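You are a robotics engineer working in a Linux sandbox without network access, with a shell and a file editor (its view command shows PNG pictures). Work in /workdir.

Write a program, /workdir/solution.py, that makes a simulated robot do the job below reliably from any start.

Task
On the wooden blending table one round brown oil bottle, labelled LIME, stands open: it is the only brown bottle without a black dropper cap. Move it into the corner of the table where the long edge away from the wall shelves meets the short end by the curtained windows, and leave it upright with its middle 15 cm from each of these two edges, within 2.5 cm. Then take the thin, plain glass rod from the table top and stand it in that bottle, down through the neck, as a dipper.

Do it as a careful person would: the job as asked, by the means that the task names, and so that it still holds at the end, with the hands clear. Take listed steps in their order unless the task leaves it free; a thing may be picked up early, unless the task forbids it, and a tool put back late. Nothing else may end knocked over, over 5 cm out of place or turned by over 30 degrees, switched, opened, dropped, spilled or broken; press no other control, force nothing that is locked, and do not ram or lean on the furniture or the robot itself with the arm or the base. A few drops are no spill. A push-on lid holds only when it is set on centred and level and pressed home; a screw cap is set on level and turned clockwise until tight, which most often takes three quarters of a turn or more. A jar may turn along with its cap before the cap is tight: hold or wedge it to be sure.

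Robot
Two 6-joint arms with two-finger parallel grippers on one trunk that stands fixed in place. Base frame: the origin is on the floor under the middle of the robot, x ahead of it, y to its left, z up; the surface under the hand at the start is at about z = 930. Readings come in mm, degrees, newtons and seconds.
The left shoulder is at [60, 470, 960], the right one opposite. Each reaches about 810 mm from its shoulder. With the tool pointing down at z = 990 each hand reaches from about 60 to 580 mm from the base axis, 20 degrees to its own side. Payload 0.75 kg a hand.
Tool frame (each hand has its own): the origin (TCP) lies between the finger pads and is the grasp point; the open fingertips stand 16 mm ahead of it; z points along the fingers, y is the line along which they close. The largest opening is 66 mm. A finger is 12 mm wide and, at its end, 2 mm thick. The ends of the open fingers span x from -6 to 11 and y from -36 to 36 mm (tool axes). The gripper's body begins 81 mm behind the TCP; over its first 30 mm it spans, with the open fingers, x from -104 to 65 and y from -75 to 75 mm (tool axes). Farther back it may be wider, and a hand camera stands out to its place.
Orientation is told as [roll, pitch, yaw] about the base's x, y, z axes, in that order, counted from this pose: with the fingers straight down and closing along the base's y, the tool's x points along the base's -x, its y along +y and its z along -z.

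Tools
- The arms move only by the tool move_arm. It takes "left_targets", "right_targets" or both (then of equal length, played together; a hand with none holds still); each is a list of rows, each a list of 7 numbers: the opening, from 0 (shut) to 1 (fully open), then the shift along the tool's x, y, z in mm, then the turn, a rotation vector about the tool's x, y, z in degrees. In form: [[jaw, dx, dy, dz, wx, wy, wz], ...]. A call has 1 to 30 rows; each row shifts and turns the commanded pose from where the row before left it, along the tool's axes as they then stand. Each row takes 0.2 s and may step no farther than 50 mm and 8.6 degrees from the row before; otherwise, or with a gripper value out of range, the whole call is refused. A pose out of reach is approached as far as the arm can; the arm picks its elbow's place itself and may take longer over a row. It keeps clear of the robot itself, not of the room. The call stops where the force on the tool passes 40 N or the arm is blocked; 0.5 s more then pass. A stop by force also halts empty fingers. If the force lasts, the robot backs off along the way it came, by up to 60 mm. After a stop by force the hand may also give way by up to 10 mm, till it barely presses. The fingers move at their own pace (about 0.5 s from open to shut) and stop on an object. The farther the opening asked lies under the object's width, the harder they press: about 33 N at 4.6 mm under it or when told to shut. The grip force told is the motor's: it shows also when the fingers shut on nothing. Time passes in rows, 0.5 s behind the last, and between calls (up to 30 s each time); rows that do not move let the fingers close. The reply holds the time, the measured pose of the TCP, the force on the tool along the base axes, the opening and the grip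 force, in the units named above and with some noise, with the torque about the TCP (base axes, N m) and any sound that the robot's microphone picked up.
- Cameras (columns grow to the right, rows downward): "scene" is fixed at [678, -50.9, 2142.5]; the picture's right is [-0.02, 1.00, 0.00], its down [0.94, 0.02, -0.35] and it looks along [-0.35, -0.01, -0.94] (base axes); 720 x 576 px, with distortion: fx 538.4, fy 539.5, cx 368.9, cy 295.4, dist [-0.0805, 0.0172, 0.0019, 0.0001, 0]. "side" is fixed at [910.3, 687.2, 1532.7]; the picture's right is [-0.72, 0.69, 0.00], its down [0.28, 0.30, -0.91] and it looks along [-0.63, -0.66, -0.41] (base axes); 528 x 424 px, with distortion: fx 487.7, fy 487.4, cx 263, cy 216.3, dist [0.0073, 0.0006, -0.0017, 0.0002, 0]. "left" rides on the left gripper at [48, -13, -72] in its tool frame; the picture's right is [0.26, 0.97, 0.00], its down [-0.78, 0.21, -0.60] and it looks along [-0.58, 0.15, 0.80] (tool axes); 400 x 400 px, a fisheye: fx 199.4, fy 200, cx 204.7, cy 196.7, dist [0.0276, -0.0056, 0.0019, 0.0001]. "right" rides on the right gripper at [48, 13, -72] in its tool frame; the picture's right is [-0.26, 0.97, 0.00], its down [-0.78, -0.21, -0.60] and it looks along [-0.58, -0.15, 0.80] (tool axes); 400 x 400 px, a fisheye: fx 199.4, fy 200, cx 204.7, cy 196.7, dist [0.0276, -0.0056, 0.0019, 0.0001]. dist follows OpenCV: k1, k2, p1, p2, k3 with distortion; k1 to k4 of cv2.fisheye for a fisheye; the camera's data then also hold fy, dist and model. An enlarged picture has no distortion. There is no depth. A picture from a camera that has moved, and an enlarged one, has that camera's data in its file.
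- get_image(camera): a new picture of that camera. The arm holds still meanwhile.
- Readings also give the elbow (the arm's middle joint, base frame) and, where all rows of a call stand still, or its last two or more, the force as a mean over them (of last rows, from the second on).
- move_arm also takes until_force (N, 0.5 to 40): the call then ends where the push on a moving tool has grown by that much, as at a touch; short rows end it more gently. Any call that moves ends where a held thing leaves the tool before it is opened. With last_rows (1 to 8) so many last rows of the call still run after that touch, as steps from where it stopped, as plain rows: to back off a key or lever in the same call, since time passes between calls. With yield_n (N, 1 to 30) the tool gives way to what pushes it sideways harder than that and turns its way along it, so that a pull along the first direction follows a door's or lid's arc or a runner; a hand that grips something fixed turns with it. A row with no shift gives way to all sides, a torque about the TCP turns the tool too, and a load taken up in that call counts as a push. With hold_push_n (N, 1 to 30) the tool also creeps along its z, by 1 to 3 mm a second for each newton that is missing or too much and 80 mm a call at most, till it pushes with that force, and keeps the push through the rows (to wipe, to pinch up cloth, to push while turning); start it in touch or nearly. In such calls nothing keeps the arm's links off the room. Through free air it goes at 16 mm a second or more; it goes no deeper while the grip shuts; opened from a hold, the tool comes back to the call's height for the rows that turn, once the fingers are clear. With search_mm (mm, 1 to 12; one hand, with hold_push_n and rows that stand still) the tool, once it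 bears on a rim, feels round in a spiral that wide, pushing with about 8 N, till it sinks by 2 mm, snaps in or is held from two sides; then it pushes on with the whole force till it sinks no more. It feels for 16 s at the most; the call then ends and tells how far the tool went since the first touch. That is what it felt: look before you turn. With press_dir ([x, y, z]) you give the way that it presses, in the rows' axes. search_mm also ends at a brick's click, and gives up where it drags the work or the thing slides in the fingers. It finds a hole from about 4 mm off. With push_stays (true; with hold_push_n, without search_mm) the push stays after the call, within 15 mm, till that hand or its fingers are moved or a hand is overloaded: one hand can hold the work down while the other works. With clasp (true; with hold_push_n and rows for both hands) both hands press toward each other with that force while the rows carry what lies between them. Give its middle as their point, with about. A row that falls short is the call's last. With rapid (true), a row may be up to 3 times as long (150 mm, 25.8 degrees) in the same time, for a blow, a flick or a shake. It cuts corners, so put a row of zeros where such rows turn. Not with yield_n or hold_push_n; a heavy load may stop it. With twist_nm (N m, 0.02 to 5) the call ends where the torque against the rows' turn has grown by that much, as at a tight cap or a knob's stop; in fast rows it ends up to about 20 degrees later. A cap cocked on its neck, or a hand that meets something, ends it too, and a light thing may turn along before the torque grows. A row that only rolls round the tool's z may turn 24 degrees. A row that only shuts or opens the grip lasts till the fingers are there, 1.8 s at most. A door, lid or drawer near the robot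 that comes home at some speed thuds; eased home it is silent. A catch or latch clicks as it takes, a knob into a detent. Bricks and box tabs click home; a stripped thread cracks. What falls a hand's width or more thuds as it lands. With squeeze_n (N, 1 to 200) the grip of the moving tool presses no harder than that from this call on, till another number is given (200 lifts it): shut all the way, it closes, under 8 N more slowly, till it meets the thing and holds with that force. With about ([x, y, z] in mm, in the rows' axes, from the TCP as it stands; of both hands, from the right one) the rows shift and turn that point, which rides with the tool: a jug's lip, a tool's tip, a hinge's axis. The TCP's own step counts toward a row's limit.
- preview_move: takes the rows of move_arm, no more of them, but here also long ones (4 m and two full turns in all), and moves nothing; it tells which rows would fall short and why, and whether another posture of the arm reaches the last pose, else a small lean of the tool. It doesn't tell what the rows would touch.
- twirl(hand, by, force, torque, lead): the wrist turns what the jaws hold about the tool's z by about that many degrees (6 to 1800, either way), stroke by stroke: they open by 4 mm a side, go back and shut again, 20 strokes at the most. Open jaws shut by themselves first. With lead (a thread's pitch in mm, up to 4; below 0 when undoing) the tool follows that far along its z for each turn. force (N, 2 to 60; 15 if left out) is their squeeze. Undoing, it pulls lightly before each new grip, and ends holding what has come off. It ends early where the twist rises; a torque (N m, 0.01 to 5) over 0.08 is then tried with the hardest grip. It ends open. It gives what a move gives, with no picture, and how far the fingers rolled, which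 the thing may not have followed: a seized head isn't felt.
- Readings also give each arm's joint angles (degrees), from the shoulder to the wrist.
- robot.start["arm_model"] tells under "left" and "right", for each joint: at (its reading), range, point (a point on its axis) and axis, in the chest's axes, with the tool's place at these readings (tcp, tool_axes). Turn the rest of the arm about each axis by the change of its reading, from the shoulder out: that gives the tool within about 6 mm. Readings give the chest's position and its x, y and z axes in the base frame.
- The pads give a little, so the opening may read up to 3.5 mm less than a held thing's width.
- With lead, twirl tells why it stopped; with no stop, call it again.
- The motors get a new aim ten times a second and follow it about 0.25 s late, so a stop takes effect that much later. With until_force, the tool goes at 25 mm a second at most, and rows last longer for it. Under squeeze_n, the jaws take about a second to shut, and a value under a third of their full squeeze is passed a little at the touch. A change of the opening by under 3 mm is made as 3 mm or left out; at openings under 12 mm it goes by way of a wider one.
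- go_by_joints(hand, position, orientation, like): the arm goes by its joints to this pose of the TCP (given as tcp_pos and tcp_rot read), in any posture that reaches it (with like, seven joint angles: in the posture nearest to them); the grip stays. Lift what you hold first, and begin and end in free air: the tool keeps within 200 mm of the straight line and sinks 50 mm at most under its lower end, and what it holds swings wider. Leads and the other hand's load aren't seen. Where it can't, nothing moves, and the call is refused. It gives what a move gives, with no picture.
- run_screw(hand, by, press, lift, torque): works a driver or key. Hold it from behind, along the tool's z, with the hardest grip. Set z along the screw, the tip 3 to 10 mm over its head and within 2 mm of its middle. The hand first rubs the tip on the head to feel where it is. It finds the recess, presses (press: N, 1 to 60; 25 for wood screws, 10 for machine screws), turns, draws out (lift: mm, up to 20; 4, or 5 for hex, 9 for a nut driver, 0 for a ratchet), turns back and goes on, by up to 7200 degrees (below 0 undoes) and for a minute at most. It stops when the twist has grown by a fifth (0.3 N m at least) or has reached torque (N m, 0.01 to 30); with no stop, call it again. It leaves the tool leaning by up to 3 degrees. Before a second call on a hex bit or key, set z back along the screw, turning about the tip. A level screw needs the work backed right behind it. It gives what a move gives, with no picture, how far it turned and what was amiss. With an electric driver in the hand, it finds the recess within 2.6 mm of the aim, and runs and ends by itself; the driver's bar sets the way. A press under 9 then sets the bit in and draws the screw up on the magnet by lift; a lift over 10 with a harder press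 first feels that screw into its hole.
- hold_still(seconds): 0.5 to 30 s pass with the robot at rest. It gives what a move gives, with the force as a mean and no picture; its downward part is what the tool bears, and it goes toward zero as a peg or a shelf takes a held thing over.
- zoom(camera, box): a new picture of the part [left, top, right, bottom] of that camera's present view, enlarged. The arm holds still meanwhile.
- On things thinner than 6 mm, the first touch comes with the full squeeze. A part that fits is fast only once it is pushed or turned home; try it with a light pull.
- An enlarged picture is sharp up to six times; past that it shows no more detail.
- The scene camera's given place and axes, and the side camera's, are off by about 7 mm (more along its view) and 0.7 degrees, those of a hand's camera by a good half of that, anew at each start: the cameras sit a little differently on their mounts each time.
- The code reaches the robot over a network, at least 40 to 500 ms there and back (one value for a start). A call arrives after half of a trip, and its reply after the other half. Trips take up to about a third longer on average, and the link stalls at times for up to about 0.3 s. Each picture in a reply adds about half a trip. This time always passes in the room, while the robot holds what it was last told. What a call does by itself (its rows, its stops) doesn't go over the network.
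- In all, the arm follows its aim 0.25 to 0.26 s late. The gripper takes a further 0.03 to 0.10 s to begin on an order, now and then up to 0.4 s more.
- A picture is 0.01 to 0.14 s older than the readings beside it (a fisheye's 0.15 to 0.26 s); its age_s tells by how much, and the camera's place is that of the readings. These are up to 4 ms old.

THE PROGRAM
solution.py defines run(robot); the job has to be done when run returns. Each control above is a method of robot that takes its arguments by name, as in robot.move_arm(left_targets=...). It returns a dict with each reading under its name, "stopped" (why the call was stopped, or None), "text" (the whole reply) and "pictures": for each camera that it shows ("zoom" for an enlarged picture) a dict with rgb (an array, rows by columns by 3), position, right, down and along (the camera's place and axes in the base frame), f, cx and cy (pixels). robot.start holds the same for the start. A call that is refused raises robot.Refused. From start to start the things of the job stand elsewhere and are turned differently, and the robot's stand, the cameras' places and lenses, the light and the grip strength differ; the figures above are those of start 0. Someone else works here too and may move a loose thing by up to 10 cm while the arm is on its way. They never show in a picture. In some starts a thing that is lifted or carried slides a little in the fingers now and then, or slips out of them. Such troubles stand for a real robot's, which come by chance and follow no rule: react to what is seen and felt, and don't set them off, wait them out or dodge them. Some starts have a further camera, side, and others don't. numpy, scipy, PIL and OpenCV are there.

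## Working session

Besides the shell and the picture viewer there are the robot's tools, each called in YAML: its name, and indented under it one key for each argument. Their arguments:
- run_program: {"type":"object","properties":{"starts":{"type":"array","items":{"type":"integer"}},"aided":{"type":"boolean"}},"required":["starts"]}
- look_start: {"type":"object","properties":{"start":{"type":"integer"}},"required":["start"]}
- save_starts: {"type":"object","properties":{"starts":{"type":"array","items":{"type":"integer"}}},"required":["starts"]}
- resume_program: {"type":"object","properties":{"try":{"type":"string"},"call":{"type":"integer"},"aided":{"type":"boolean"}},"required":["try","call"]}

Start 0 reads:
t: 0.0
left_tcp_pos: [300.5, 469.7, 1158.2]
left_tcp_rot: [0.0, 0.4, 0.1]
left_ft_force: [-0.7, 0.3, -0.5]
left_ft_torque: [0.04, 0.05, 0.03]
left_width: 66.1
left_grip_force: 0.0
left_joint angles: [0.1, -19.2, 0.0, 90.8, 0.0, 108.9, 0.1]
left_elbow: [17.1, 470.0, 1263.0]
right_tcp_pos: [300.6, -469.5, 1157.8]
right_tcp_rot: [0.0, 0.5, -0.1]
right_ft_force: [0.6, -1.0, -0.1]
right_ft_torque: [0.0, -0.03, 0.02]
right_width: 66.1
right_grip_force: 0.0
right_joint angles: [0.1, -19.2, 0.0, 90.8, 0.0, 109.0, 0.1]
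right_elbow: [18.1, -470.0, 1263.0]
chest position: [-0.2, -0.0, 959.9]
chest axes: [[1.0, 0.0, 0.0], [0.0, 1.0, 0.0], [0.0, 0.0, 1.0]]
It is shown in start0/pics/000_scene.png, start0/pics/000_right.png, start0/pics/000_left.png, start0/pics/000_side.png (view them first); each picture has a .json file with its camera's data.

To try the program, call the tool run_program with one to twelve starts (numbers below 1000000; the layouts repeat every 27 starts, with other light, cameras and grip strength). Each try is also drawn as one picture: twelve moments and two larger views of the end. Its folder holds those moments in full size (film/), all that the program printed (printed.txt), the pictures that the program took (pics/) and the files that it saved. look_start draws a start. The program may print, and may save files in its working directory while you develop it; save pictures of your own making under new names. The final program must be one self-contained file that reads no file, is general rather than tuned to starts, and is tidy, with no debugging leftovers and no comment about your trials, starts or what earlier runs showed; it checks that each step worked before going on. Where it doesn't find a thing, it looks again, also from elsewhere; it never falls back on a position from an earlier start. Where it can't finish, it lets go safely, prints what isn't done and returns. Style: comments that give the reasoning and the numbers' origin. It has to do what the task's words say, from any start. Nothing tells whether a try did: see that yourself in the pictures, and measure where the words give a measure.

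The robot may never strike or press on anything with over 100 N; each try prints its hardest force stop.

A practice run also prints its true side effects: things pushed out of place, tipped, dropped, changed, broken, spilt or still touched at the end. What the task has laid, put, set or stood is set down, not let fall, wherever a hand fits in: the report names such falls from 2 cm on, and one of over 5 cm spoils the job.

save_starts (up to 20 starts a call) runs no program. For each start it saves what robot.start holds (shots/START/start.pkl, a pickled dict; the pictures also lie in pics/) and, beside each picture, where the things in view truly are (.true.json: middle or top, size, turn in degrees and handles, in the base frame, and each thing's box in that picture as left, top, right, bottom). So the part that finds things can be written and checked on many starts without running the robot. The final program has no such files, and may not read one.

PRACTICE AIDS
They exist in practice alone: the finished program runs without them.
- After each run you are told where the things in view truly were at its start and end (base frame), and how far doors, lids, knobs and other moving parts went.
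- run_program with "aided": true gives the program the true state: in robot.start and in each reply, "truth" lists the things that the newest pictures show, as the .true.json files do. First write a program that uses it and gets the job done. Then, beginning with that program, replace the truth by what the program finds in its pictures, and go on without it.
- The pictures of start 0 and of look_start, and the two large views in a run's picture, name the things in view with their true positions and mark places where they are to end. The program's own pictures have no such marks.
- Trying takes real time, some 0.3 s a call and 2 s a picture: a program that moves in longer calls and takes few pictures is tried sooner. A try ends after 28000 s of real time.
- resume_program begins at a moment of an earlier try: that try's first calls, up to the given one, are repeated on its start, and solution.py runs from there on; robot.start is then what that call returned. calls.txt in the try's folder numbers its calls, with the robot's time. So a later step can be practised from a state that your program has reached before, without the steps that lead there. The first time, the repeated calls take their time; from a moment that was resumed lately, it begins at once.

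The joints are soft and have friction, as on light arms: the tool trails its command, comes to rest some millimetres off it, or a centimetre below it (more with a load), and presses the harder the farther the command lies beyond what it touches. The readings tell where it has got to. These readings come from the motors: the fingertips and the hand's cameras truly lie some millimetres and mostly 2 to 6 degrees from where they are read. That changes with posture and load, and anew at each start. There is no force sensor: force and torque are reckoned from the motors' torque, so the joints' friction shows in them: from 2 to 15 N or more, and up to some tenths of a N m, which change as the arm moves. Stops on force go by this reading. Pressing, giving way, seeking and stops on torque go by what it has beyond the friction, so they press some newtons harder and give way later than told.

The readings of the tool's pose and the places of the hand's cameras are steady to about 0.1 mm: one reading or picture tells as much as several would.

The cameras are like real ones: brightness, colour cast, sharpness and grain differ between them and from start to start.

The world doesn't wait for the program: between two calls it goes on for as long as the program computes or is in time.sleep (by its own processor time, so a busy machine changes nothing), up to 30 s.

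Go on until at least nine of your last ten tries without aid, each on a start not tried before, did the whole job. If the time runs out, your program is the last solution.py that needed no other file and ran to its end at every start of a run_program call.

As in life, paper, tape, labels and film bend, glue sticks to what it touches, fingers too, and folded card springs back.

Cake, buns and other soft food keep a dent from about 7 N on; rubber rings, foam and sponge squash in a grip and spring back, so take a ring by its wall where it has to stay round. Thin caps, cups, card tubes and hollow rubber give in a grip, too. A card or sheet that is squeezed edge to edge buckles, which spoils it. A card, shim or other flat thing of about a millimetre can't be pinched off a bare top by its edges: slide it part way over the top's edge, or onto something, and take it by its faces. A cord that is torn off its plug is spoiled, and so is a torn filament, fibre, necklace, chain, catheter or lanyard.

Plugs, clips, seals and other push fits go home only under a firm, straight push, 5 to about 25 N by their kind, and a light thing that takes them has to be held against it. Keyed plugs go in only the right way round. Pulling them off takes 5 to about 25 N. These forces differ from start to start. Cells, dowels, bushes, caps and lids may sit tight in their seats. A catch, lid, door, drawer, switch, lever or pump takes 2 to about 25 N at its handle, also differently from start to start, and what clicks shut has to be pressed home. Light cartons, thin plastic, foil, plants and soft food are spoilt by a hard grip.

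```bash
cd /workdir; ls -laR . | head -60; for f in start0/pics/*.json; do echo $f; cat $f; echo; done; nproc; python3 -c "import cv2, scipy, numpy; print(cv2.__version__, scipy.__version__, numpy.__version__)"
```

```text
.:
total 16
drwxr-xr-x  4 agent agent 4096 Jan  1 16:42 .
drwxr-xr-x 22 root  root  4096 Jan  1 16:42 ..
drwxr-xr-x  2 agent agent 4096 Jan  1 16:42 pics
drwxr-xr-x  3 agent agent 4096 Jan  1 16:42 start0

./pics:
total 8
drwxr-xr-x 2 agent agent 4096 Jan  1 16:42 .
drwxr-xr-x 4 agent agent 4096 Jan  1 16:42 ..

./start0:
total 12
drwxr-xr-x 3 agent agent 4096 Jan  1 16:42 .
drwxr-xr-x 4 agent agent 4096 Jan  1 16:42 ..
drwxr-xr-x 2 agent agent 4096 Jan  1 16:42 pics

./start0/pics:
total 1360
drwxr-xr-x 2 agent agent   4096 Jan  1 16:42 .
drwxr-xr-x 3 agent agent   4096 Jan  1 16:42 ..
-rw-r--r-- 1 agent agent    271 Jan  1  1970 000_left.json
-rw-r--r-- 1 agent agent 222431 Jan  1  1970 000_left.png
-rw-r--r-- 1 agent agent    274 Jan  1  1970 000_right.json
-rw-r--r-- 1 agent agent 245506 Jan  1  1970 000_right.png
-rw-r--r-- 1 agent agent    272 Jan  1  1970 000_scene.json
-rw-r--r-- 1 agent agent 534317 Jan  1  1970 000_scene.png
-rw-r--r-- 1 agent agent    274 Jan  1  1970 000_side.json
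-rw-r--r-- 1 agent agent 359122 Jan  1  1970 000_side.png
start0/pics/000_left.json
{"position": [252.9, 457.3, 1231.2], "right": [-0.2565, 0.9666, 0.0016], "down": [0.7791, 0.2057, 0.5922], "along": [0.572, 0.1532, -0.8058], "f": 199.4, "cx": 204.7, "cy": 196.7, "fy": 200.0, "dist": [0.0276, -0.0056, 0.0019, 0.0001], "model": "fisheye", "age_s": 0.194}
start0/pics/000_right.json
{"position": [253.8, -457.0, 1230.6], "right": [0.2582, 0.966, -0.0018], "down": [0.7804, -0.2075, 0.5898], "along": [0.5695, -0.1538, -0.8075], "f": 199.4, "cx": 204.7, "cy": 196.7, "fy": 200.0, "dist": [0.0276, -0.0056, 0.0019, 0.0001], "model": "fisheye", "age_s": 0.247}
start0/pics/000_scene.json
{"position": [678.0, -50.9, 2142.5], "right": [-0.0227, 0.9997, 0.0], "down": [0.938, 0.0213, -0.3461], "along": [-0.346, -0.0078, -0.9382], "f": 538.4, "cx": 368.9, "cy": 295.4, "fy": 539.5, "dist": [-0.0805, 0.0172, 0.0019, 0.0001, 0], "model": "radial", "age_s": 0.106}
start0/pics/000_side.json
{"position": [910.3, 687.2, 1532.7], "right": [-0.7239, 0.6899, 0.0], "down": [0.2827, 0.2967, -0.9122], "along": [-0.6293, -0.6603, -0.4098], "f": 487.7, "cx": 263.0, "cy": 216.3, "fy": 487.4, "dist": [0.0073, 0.0006, -0.0017, 0.0002, 0], "model": "radial", "age_s": 0.121}
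2
4.12.0 1.16.1 2.3.5
```

View /workdir/start0/pics/000_scene.png

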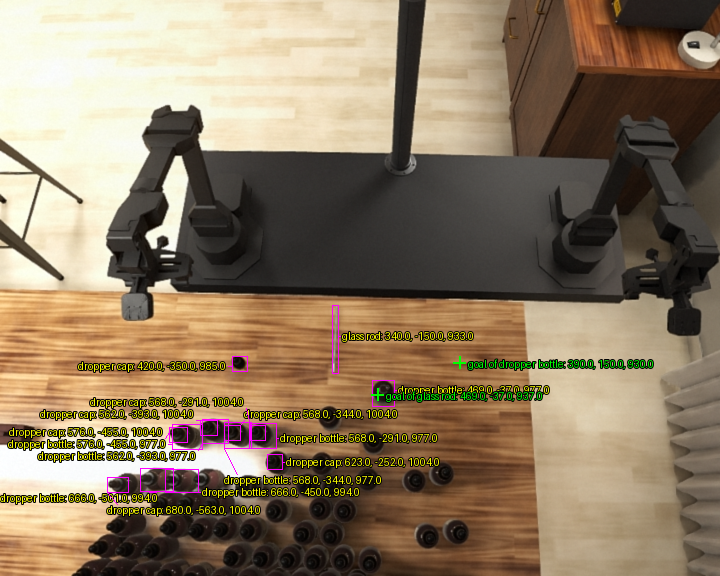

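View /workdir/start0/pics/000_side.png

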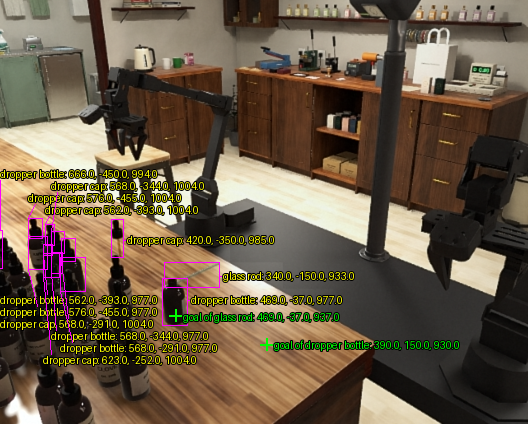

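View /workdir/start0/pics/000_left.png

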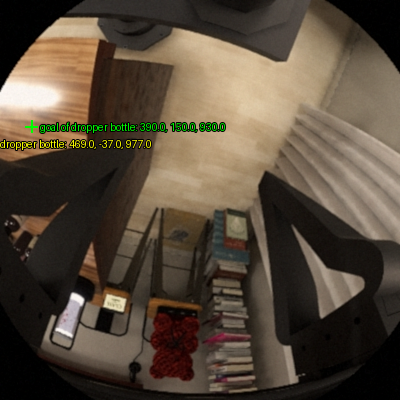

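View /workdir/start0/pics/000_right.png

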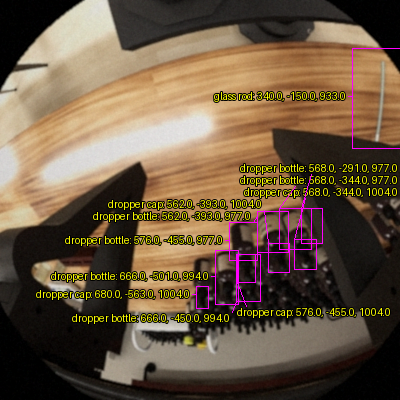

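save_starts:
  starts: [0,1,2,3,4,5,6,7,8,9,10,11,12,13,14,15,16,17,18,19]

```text
shots/0: start.pkl, pics/000_scene.true.json, pics/000_right.true.json, pics/000_left.true.json, pics/000_side.true.json
shots/1: start.pkl, pics/000_scene.true.json, pics/000_right.true.json, pics/000_left.true.json, pics/000_side.true.json
shots/2: start.pkl, pics/000_scene.true.json, pics/000_right.true.json, pics/000_left.true.json, pics/000_side.true.json
shots/3: start.pkl, pics/000_scene.true.json, pics/000_right.true.json, pics/000_left.true.json, pics/000_side.true.json
shots/4: start.pkl, pics/000_scene.true.json, pics/000_right.true.json, pics/000_left.true.json, pics/000_side.true.json
shots/5: start.pkl, pics/000_scene.true.json, pics/000_right.true.json, pics/000_left.true.json, pics/000_side.true.json
shots/6: start.pkl, pics/000_scene.true.json, pics/000_right.true.json, pics/000_left.true.json, pics/000_side.true.json
shots/7: start.pkl, pics/000_scene.true.json, pics/000_right.true.json, pics/000_left.true.json, pics/000_side.true.json
shots/8: start.pkl, pics/000_scene.true.json, pics/000_right.true.json, pics/000_left.true.json, pics/000_side.true.json
shots/9: start.pkl, pics/000_scene.true.json, pics/000_right.true.json, pics/000_left.true.json, pics/000_side.true.json
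shots/10: start.pkl, pics/000_scene.true.json, pics/000_right.true.json, pics/000_left.true.json, pics/000_side.true.json
shots/11: start.pkl, pics/000_scene.true.json, pics/000_right.true.json, pics/000_left.true.json, pics/000_side.true.json
shots/12: start.pkl, pics/000_scene.true.json, pics/000_right.true.json, pics/000_left.true.json, pics/000_side.true.json
shots/13: start.pkl, pics/000_scene.true.json, pics/000_right.true.json, pics/000_left.true.json, pics/000_side.true.json
shots/14: start.pkl, pics/000_scene.true.json, pics/000_right.true.json, pics/000_left.true.json, pics/000_side.true.json
shots/15: start.pkl, pics/000_scene.true.json, pics/000_right.true.json, pics/000_left.true.json, pics/000_side.true.json
shots/16: start.pkl, pics/000_scene.true.json, pics/000_right.true.json, pics/000_left.true.json, pics/000_side.true.json
shots/17: start.pkl, pics/000_scene.true.json, pics/000_right.true.json, pics/000_left.true.json, pics/000_side.true.json
shots/18: start.pkl, pics/000_scene.true.json, pics/000_right.true.json, pics/000_left.true.json, pics/000_side.true.json
shots/19: start.pkl, pics/000_scene.true.json, pics/000_right.true.json, pics/000_left.true.json, pics/000_side.true.json
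```

```bash
cd /workdir; ls shots/0 shots/0/pics; cat shots/0/pics/000_scene.true.json; python3 -c "
import pickle
s=pickle.load(open('shots/0/start.pkl','rb'))
for k,v in s.items():
    if k=='pictures':
        for c,p in v.items(): print(c,{a:(b if a!='rgb' else b.shape) for a,b in p.items()})
    else: print(k,':',v)
"
```

```text
shots/0:
pics
start.pkl

shots/0/pics:
000_left.json
000_left.png
000_left.true.json
000_right.json
000_right.png
000_right.true.json
000_scene.json
000_scene.png
000_scene.true.json
000_side.json
000_side.png
000_side.true.json
{"time_s": 0.0, "things": [{"name": "dropper bottle", "centre": [469.0, -37.0, 977.0], "size": [46.0, 46.0, 93.0], "yaw": -71.0, "tilt": 0, "foot_top_z": [930.0, 1023.0], "box": [372, 380, 394, 406]}, {"name": "blending table left end", "top": [360.0, -250.0, 930.0], "size": [840.0, 200.0], "yaw": -90.0}, {"name": "glass rod", "centre": [340.0, -150.0, 933.0], "size": [6.0, 6.0, 160.0], "yaw": -90.0, "tilt": 90, "foot_top_z": [930.0, 936.0], "box": [332, 305, 338, 373]}, {"name": "dropper cap", "centre": [420.0, -350.0, 985.0], "size": [28.0, 28.0, 110.0], "yaw": -90.0, "tilt": 0, "foot_top_z": [930.0, 1040.0], "box": [232, 356, 247, 371]}, {"name": "dropper cap", "centre": [562.0, -393.0, 1004.0], "size": [28.0, 28.0, 110.0], "yaw": -43.0, "tilt": 0, "foot_top_z": [949.0, 1059.0], "box": [200, 420, 217, 435]}, {"name": "dropper cap", "centre": [576.0, -455.0, 1004.0], "size": [28.0, 28.0, 110.0], "yaw": 167.0, "tilt": 0, "foot_top_z": [949.0, 1059.0], "box": [169, 427, 187, 442]}, {"name": "dropper cap", "centre": [568.0, -344.0, 1004.0], "size": [28.0, 28.0, 110.0], "yaw": -133.0, "tilt": 0, "foot_top_z": [949.0, 1059.0], "box": [224, 425, 240, 440]}, {"name": "dropper bottle", "centre": [562.0, -393.0, 977.0],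 "size": [46.0, 46.0, 93.0], "yaw": -43.0, "tilt": 0, "foot_top_z": [930.0, 1023.0], "box": [202, 419, 228, 443]}, {"name": "dropper bottle", "centre": [576.0, -455.0, 977.0], "size": [46.0, 46.0, 93.0], "yaw": 167.0, "tilt": 0, "foot_top_z": [930.0, 1023.0], "box": [172, 424, 202, 449]}, {"name": "dropper cap", "centre": [568.0, -291.0, 1004.0], "size": [28.0, 28.0, 110.0], "yaw": 72.0, "tilt": 0, "foot_top_z": [949.0, 1059.0], "box": [250, 425, 265, 440]}, {"name": "dropper bottle", "centre": [568.0, -344.0, 977.0], "size": [46.0, 46.0, 93.0], "yaw": -133.0, "tilt": 0, "foot_top_z": [930.0, 1023.0], "box": [224, 422, 251, 448]}, {"name": "dropper bottle", "centre": [568.0, -291.0, 977.0], "size": [46.0, 46.0, 93.0], "yaw": 72.0, "tilt": 0, "foot_top_z": [930.0, 1023.0], "box": [249, 423, 276, 448]}, {"name": "dropper bottle", "centre": [666.0, -450.0, 994.0], "size": [46.0, 44.0, 129.0], "yaw": 146.0, "tilt": 0, "foot_top_z": [930.0, 1059.0], "box": [165, 469, 198, 492]}, {"name": "dropper cap", "centre": [623.0, -252.0, 1004.0], "size": [28.0, 28.0, 110.0], "yaw": 142.0, "tilt": 0, "foot_top_z": [949.0, 1059.0], "box": [267, 454, 282, 469]}, {"name": "dropper bottle", "centre": [666.0, -501.0, 994.0], "size": [46.0, 44.0, 129.0], "yaw": -145.0, "tilt": 0, "foot_top_z": [930.0, 1059.0], "box": [140, 468, 173, 491]}, {"name": "dropper cap", "centre": [680.0, -563.0, 1004.0], "size": [28.0, 28.0, 110.0], "yaw": 162.0, "tilt": 0, "foot_top_z": [949.0, 1059.0], "box": [107, 477, 128, 492]}]}stopped : None
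text : t: 0.0
left_tcp_pos: [300.5, 469.7, 1158.2]
left_tcp_rot: [0.0, 0.4, 0.1]
left_ft_force: [-0.7, 0.3, -0.5]
left_ft_torque: [0.04, 0.05, 0.03]
left_width: 66.1
left_grip_force: 0.0
left_joint angles: [0.1, -19.2, 0.0, 90.8, 0.0, 108.9, 0.1]
left_elbow: [17.1, 470.0, 1263.0]
right_tcp_pos: [300.6, -469.5, 1157.8]
right_tcp_rot: [0.0, 0.5, -0.1]
right_ft_force: [0.6, -1.0, -0.1]
right_ft_torque: [0.0, -0.03, 0.02]
right_width: 66.1
right_grip_force: 0.0
right_joint angles: [0.1, -19.2, 0.0, 90.8, 0.0, 109.0, 0.1]
right_elbow: [18.1, -470.0, 1263.0]
chest position: [-0.2, -0.0, 959.9]
chest axes: [[1.0, 0.0, 0.0], [0.0, 1.0, 0.0], [0.0, 0.0, 1.0]]
t : 0.0
left_tcp_pos : [300.5, 469.7, 1158.2]
left_tcp_rot : [0.0, 0.4, 0.1]
left_ft_force : [-0.7, 0.3, -0.5]
left_ft_torque : [0.04, 0.05, 0.03]
left_width : 66.1
left_grip_force : 0.0
left_joint angles : [0.1, -19.2, 0.0, 90.8, 0.0, 108.9, 0.1]
left_elbow : [17.1, 470.0, 1263.0]
right_tcp_pos : [300.6, -469.5, 1157.8]
right_tcp_rot : [0.0, 0.5, -0.1]
right_ft_force : [0.6, -1.0, -0.1]
right_ft_torque : [0.0, -0.03, 0.02]
right_width : 66.1
right_grip_force : 0.0
right_joint angles : [0.1, -19.2, 0.0, 90.8, 0.0, 109.0, 0.1]
right_elbow : [18.1, -470.0, 1263.0]
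chest position : [-0.2, -0.0, 959.9]
chest axes : [[1.0, 0.0, 0.0], [0.0, 1.0, 0.0], [0.0, 0.0, 1.0]]
scene {'position': array([ 678. ,  -50.9, 2142.5]), 'right': array([-0.0227,  0.9997,  0.    ]), 'down': array([ 0.938 ,  0.0213, -0.3461]), 'along': array([-0.346 , -0.0078, -0.9382]), 'f': 538.4, 'cx': 368.9, 'cy': 295.4, 'fy': 539.5, 'dist': array([-0.0805,  0.0172,  0.0019,  0.0001,  0.    ]), 'model': 'radial', 'age_s': 0.106, 'rgb': (576, 720, 3)}
right {'position': array([ 253.8, -457. , 1230.6]), 'right': array([ 0.2582,  0.966 , -0.0018]), 'down': array([ 0.7804, -0.2075,  0.5898]), 'along': array([ 0.5695, -0.1538, -0.8075]), 'f': 199.4, 'cx': 204.7, 'cy': 196.7, 'fy': 200.0, 'dist': array([ 0.0276, -0.0056,  0.0019,  0.0001]), 'model': 'fisheye', 'age_s': 0.247, 'rgb': (400, 400, 3)}
left {'position': array([ 252.9,  457.3, 1231.2]), 'right': array([-0.2565,  0.9666,  0.0016]), 'down': array([0.7791, 0.2057, 0.5922]), 'along': array([ 0.572 ,  0.1532, -0.8058]), 'f': 199.4, 'cx': 204.7, 'cy': 196.7, 'fy': 200.0, 'dist': array([ 0.0276, -0.0056,  0.0019,  0.0001]), 'model': 'fisheye', 'age_s': 0.194, 'rgb': (400, 400, 3)}
side {'position': array([ 910.3,  687.2, 1532.7]), 'right': array([-0.7239,  0.6899,  0.    ]), 'down': array([ 0.2827,  0.2967, -0.9122]), 'along': array([-0.6293, -0.6603, -0.4098]), 'f': 487.7, 'cx': 263.0, 'cy': 216.3, 'fy': 487.4, 'dist': array([ 0.0073,  0.0006, -0.0017,  0.0002,  0.    ]), 'model': 'radial', 'age_s': 0.121, 'rgb': (424, 528, 3)}
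arm_model : {'left': {'at': [0.08, -19.24, 0.0, 90.75, 0.01, 108.89, 0.1], 'range': [[-175.0, 175.0], [-104.0, 70.0], [0.0, 0.0], [2.0, 178.0], [-175.0, 175.0], [-105.0, 126.0], [-175.0, 175.0]], 'point': [[60.0, 470.0, -48.1], [60.0, 470.0, 0.0], [60.0, 470.0, 0.0], [17.4, 470.1, 302.9], [207.1, 469.8, 366.3], [301.9, 469.7, 398.0], [301.2, 469.7, 293.3]], 'axis': [[0.0, 0.0, -1.0], [0.0013, 1.0, 0.0], [0.0, 0.0, 0.0], [0.0013, 1.0, 0.0], [-0.9484, 0.0013, -0.3171], [0.0014, 1.0, -0.0001], [0.0071, 0.0001, 1.0]], 'slides': [False, False, False, False, False, False, False], 'tcp': [300.6, 469.7, 198.3], 'tool_axes': [[-1.0, -0.0012, 0.0063], [-0.0012, 1.0, -0.0001], [-0.0063, -0.0001, -1.0]]}, 'right': {'at': [0.05, -19.18, 0.0, 90.79, 0.01, 108.95, 0.11], 'range': [[-175.0, 175.0], [-104.0, 70.0], [0.0, 0.0], [2.0, 178.0], [-175.0, 175.0], [-105.0, 126.0], [-175.0, 175.0]], 'point': [[60.0, -470.0, -48.0], [60.0, -470.0, 0.0], [60.0, -470.0, 0.0], [17.7, -470.0, 302.9], [207.5, -469.9, 366.0], [302.4, -469.8, 397.6], [301.3, -469.8, 292.8]], 'axis': [[0.0, 0.0, 1.0], [-0.0009, 1.0, 0.0], [0.0, 0.0, 0.0], [-0.0009, 1.0, 0.0], [0.9489, 0.0008, 0.3155], [-0.0009, 1.0, 0.0002], [-0.0098, 0.0002, -1.0]], 'slides': [False, False, False, False, False, False, False], 'tcp': [300.5, -469.7, 197.8], 'tool_axes': [[-1.0, 0.0017, 0.009], [0.0017, 1.0, 0.0002], [-0.009, 0.0002, -1.0]]}}
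```

```bash
cd /workdir; cat > summ.py <<'E'
import json,pickle,glob,os,sys
import numpy as np
for s in sorted(int(x) for x in os.listdir('shots')):
    st=pickle.load(open(f'shots/{s}/start.pkl','rb'))
    T={}
    for f in glob.glob(f'shots/{s}/pics/*.true.json'):
        for t in json.load(open(f))['things']:
            T[(t['name'],tuple(t.get('centre',t.get('top'))))]=t
    caps=[k[1] for k in T if k[0]=='dropper cap']
    out=[]
    for k,t in T.items():
        if k[0]=='dropper bottle' and t['size'][2]<100 and not any(abs(c[0]-k[1][0])+abs(c[1]-k[1][1])<5 for c in caps): out.append(('B',k[1][:3],t['size'],t['yaw']))
        if k[0]=='glass rod': out.append(('rod',k[1],t['yaw'],t['size']))
        if 'table' in k[0]: out.append(('tab',k[1],t['size'],t['yaw']))
        if k[0]=='dropper cap' and t['foot_top_z'][0]<945: out.append(('cap',k[1],t['tilt']))
        if k[0] not in('dropper cap','dropper bottle','glass rod') and 'table' not in k[0]: out.append(k)
    print(s,list(st['pictures']),np.round(st['pictures']['scene']['position']),st['left_tcp_pos'],st['chest position'])
    for o in sorted(out,key=lambda o:o[0]): print('    ',o)
E
python3 summ.py
```

```text
0 ['scene', 'right', 'left', 'side'] [ 678.  -51. 2142.] [300.5, 469.7, 1158.2] [-0.2, -0.0, 959.9]
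     ('B', (469.0, -37.0, 977.0), [46.0, 46.0, 93.0], -71.0)
     ('cap', (420.0, -350.0, 985.0), 0)
     ('rod', (340.0, -150.0, 933.0), -90.0, [6.0, 6.0, 160.0])
     ('tab', (360.0, -250.0, 930.0), [840.0, 200.0], -90.0)
1 ['scene', 'right', 'left', 'side'] [1043.  360. 1764.] [300.9, 469.9, 1157.8] [-0.2, -0.0, 959.9]
     ('B', (480.0, -53.0, 977.0), [46.0, 46.0, 93.0], 168.0)
     ('cap', (420.0, -350.0, 985.0), 0)
     ('rod', (340.0, -150.0, 933.0), -90.0, [6.0, 6.0, 160.0])
     ('tab', (360.0, -250.0, 930.0), [840.0, 200.0], -90.0)
2 ['scene', 'right', 'left', 'side'] [1162.   46. 1857.] [300.2, 469.5, 1157.6] [-0.1, -0.1, 960.0]
     ('B', (531.0, -23.0, 977.0), [46.0, 46.0, 93.0], 110.0)
     ('cap', (470.0, -400.0, 985.0), 0)
     ('rod', (390.0, -200.0, 933.0), -90.0, [6.0, 6.0, 160.0])
     ('tab', (410.0, -300.0, 930.0), [840.0, 200.0], -90.0)
3 ['scene', 'right', 'left', 'side'] [ 854.  326. 1947.] [300.4, 469.8, 1158.0] [-0.2, -0.2, 960.0]
     ('B', (425.0, -39.0, 977.0), [46.0, 46.0, 93.0], -87.0)
     ('cap', (420.0, -350.0, 985.0), 0)
     ('rod', (340.0, -150.0, 933.0), -90.0, [6.0, 6.0, 160.0])
     ('tab', (360.0, -250.0, 930.0), [840.0, 200.0], -90.0)
4 ['scene', 'right', 'left', 'side'] [ 752. -291. 2134.] [300.2, 469.4, 1157.9] [-0.1, 0.3, 960.0]
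     ('B', (557.0, -144.0, 977.0), [46.0, 46.0, 93.0], 81.0)
     ('cap', (520.0, -350.0, 985.0), 0)
     ('rod', (440.0, -150.0, 933.0), -90.0, [6.0, 6.0, 160.0])
     ('tab', (460.0, -250.0, 930.0), [840.0, 200.0], -90.0)
5 ['scene', 'right', 'left', 'side'] [ 681.   26. 2136.] [300.7, 470.0, 1157.7] [-0.1, 0.2, 959.8]
     ('B', (514.0, 18.0, 977.0), [46.0, 46.0, 93.0], -84.0)
     ('cap', (420.0, -350.0, 985.0), 0)
     ('rod', (340.0, -150.0, 933.0), -90.0, [6.0, 6.0, 160.0])
     ('tab', (360.0, -250.0, 930.0), [840.0, 200.0], -90.0)
6 ['scene', 'right', 'left', 'side'] [1205.   48. 1783.] [300.3, 469.7, 1158.1] [0.1, 0.1, 960.1]
     ('B', (479.0, -71.0, 977.0), [46.0, 46.0, 93.0], 159.0)
     ('cap', (470.0, -400.0, 985.0), 0)
     ('rod', (390.0, -200.0, 933.0), -90.0, [6.0, 6.0, 160.0])
     ('tab', (410.0, -300.0, 930.0), [840.0, 200.0], -90.0)
7 ['scene', 'right', 'left', 'side'] [1204.  -79. 1805.] [301.1, 470.3, 1158.0] [0.1, -0.1, 960.0]
     ('B', (463.0, -78.0, 977.0), [46.0, 46.0, 93.0], -74.0)
     ('cap', (470.0, -400.0, 985.0), 0)
     ('rod', (390.0, -200.0, 933.0), -90.0, [6.0, 6.0, 160.0])
     ('tab', (410.0, -300.0, 930.0), [840.0, 200.0], -90.0)
8 ['scene', 'right', 'left', 'side'] [1062.  575. 2125.] [300.3, 469.5, 1157.8] [-0.1, -0.0, 960.0]
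     ('B', (406.0, -98.0, 977.0), [46.0, 46.0, 93.0], -73.0)
     ('cap', (420.0, -350.0, 985.0), 0)
     ('rod', (340.0, -150.0, 933.0), -90.0, [6.0, 6.0, 160.0])
     ('tab', (360.0, -250.0, 930.0), [840.0, 200.0], -90.0)
9 ['scene', 'right', 'left', 'side'] [ 549. -315. 2037.] [290.9, 203.4, 1210.8] [0.1, 0.1, 960.0]
     ('B', (457.0, 38.0, 977.0), [46.0, 46.0, 93.0], 86.0)
     ('cap', (470.0, -200.0, 985.0), 0)
     ('rod', (390.0, 0.0, 933.0), -90.0, [6.0, 6.0, 160.0])
     ('tab', (410.0, -100.0, 930.0), [840.0, 200.0], -90.0)
10 ['scene', 'right', 'left', 'side'] [1176.   78. 1743.] [300.2, 470.4, 1158.1] [-0.0, -0.2, 959.9]
     ('B', (417.0, -75.0, 977.0), [46.0, 46.0, 93.0], 138.0)
     ('cap', (420.0, -400.0, 985.0), 0)
     ('rod', (340.0, -200.0, 933.0), -90.0, [6.0, 6.0, 160.0])
     ('tab', (360.0, -300.0, 930.0), [840.0, 200.0], -90.0)
11 ['scene', 'right', 'left', 'side'] [-284. -641. 1814.] [300.6, 470.4, 1158.1] [-0.1, 0.1, 960.0]
     ('B', (464.0, 18.0, 977.0), [46.0, 46.0, 93.0], -161.0)
     ('cap', (420.0, -300.0, 985.0), 0)
     ('rod', (340.0, -100.0, 933.0), -90.0, [6.0, 6.0, 160.0])
     ('tab', (360.0, -200.0, 930.0), [840.0, 200.0], -90.0)
12 ['scene', 'right', 'left', 'side'] [-369. -584. 1847.] [300.3, 470.1, 1158.2] [0.1, -0.0, 960.0]
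     ('B', (449.0, 4.0, 977.0), [46.0, 46.0, 93.0], -2.0)
     ('cap', (420.0, -350.0, 985.0), 0)
     ('rod', (340.0, -150.0, 933.0), -90.0, [6.0, 6.0, 160.0])
     ('tab', (360.0, -250.0, 930.0), [840.0, 200.0], -90.0)
13 ['scene', 'right', 'left', 'side'] [ -89.   70. 2136.] [300.0, 469.8, 1158.1] [-0.1, 0.0, 960.0]
     ('B', (445.0, -76.0, 977.0), [46.0, 46.0, 93.0], -19.0)
     ('cap', (420.0, -350.0, 985.0), 0)
     ('rod', (340.0, -150.0, 933.0), -90.0, [6.0, 6.0, 160.0])
     ('tab', (360.0, -250.0, 930.0), [840.0, 200.0], -90.0)
14 ['scene', 'right', 'left', 'side'] [ 863. -615. 1968.] [300.4, 470.3, 1158.5] [0.1, 0.1, 960.1]
     ('B', (483.0, -78.0, 977.0), [46.0, 46.0, 93.0], 96.0)
     ('cap', (470.0, -400.0, 985.0), 0)
     ('rod', (390.0, -200.0, 933.0), -90.0, [6.0, 6.0, 160.0])
     ('tab', (410.0, -300.0, 930.0), [840.0, 200.0], -90.0)
15 ['scene', 'right', 'left', 'side'] [ 674.   -5. 2140.] [300.6, 470.0, 1157.6] [-0.1, -0.1, 959.8]
     ('B', (450.0, -181.0, 977.0), [46.0, 46.0, 93.0], -17.0)
     ('cap', (420.0, -350.0, 985.0), 0)
     ('rod', (340.0, -150.0, 933.0), -90.0, [6.0, 6.0, 160.0])
     ('tab', (360.0, -250.0, 930.0), [840.0, 200.0], -90.0)
16 ['scene', 'right', 'left', 'side'] [ 544.  678. 1859.] [300.7, 469.7, 1158.3] [0.2, 0.1, 959.9]
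     ('B', (502.0, -144.0, 977.0), [46.0, 46.0, 93.0], 159.0)
     ('cap', (420.0, -450.0, 985.0), 0)
     ('rod', (340.0, -250.0, 933.0), -90.0, [6.0, 6.0, 160.0])
     ('tab', (360.0, -350.0, 930.0), [840.0, 200.0], -90.0)
17 ['scene', 'right', 'left', 'side'] [ 618.   17. 2138.] [300.0, 469.3, 1158.0] [0.2, 0.1, 960.0]
     ('B', (514.0, -170.0, 977.0), [46.0, 46.0, 93.0], 87.0)
     ('cap', (420.0, -300.0, 985.0), 0)
     ('rod', (340.0, -100.0, 933.0), -90.0, [6.0, 6.0, 160.0])
     ('tab', (360.0, -200.0, 930.0), [840.0, 200.0], -90.0)
18 ['scene', 'right', 'left', 'side'] [1108.  320. 1715.] [300.2, 470.5, 1158.2] [0.0, 0.1, 960.1]
     ('B', (408.0, -160.0, 977.0), [46.0, 46.0, 93.0], 68.0)
     ('cap', (420.0, -400.0, 985.0), 0)
     ('rod', (340.0, -200.0, 933.0), -90.0, [6.0, 6.0, 160.0])
     ('tab', (360.0, -300.0, 930.0), [840.0, 200.0], -90.0)
19 ['scene', 'right', 'left', 'side'] [1070. -214. 1868.] [300.3, 469.5, 1157.9] [-0.0, -0.1, 960.1]
     ('B', (440.0, -67.0, 977.0), [46.0, 46.0, 93.0], 53.0)
     ('cap', (420.0, -350.0, 985.0), 0)
     ('rod', (340.0, -150.0, 933.0), -90.0, [6.0, 6.0, 160.0])
     ('tab', (360.0, -250.0, 930.0), [840.0, 200.0], -90.0)
```

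```bash
cd /workdir; mkdir -p v; python3 -c "
import pickle,numpy as np,cv2
for g in range(0,20,4):
    ims=[]
    for s in range(g,g+4):
        st=pickle.load(open(f'shots/{s}/start.pkl','rb'))
        im=st['pictures']['scene']['rgb'].copy()
        im=cv2.resize(im,(720,576))
        cv2.putText(im,str(s),(10,30),0,1,(255,0,0),2)
        ims.append(im)
    cv2.imwrite(f'v/m{g}.png',np.vstack([np.hstack(ims[:2]),np.hstack(ims[2:])])[...,::-1])
"
```

```text
(no output)
```

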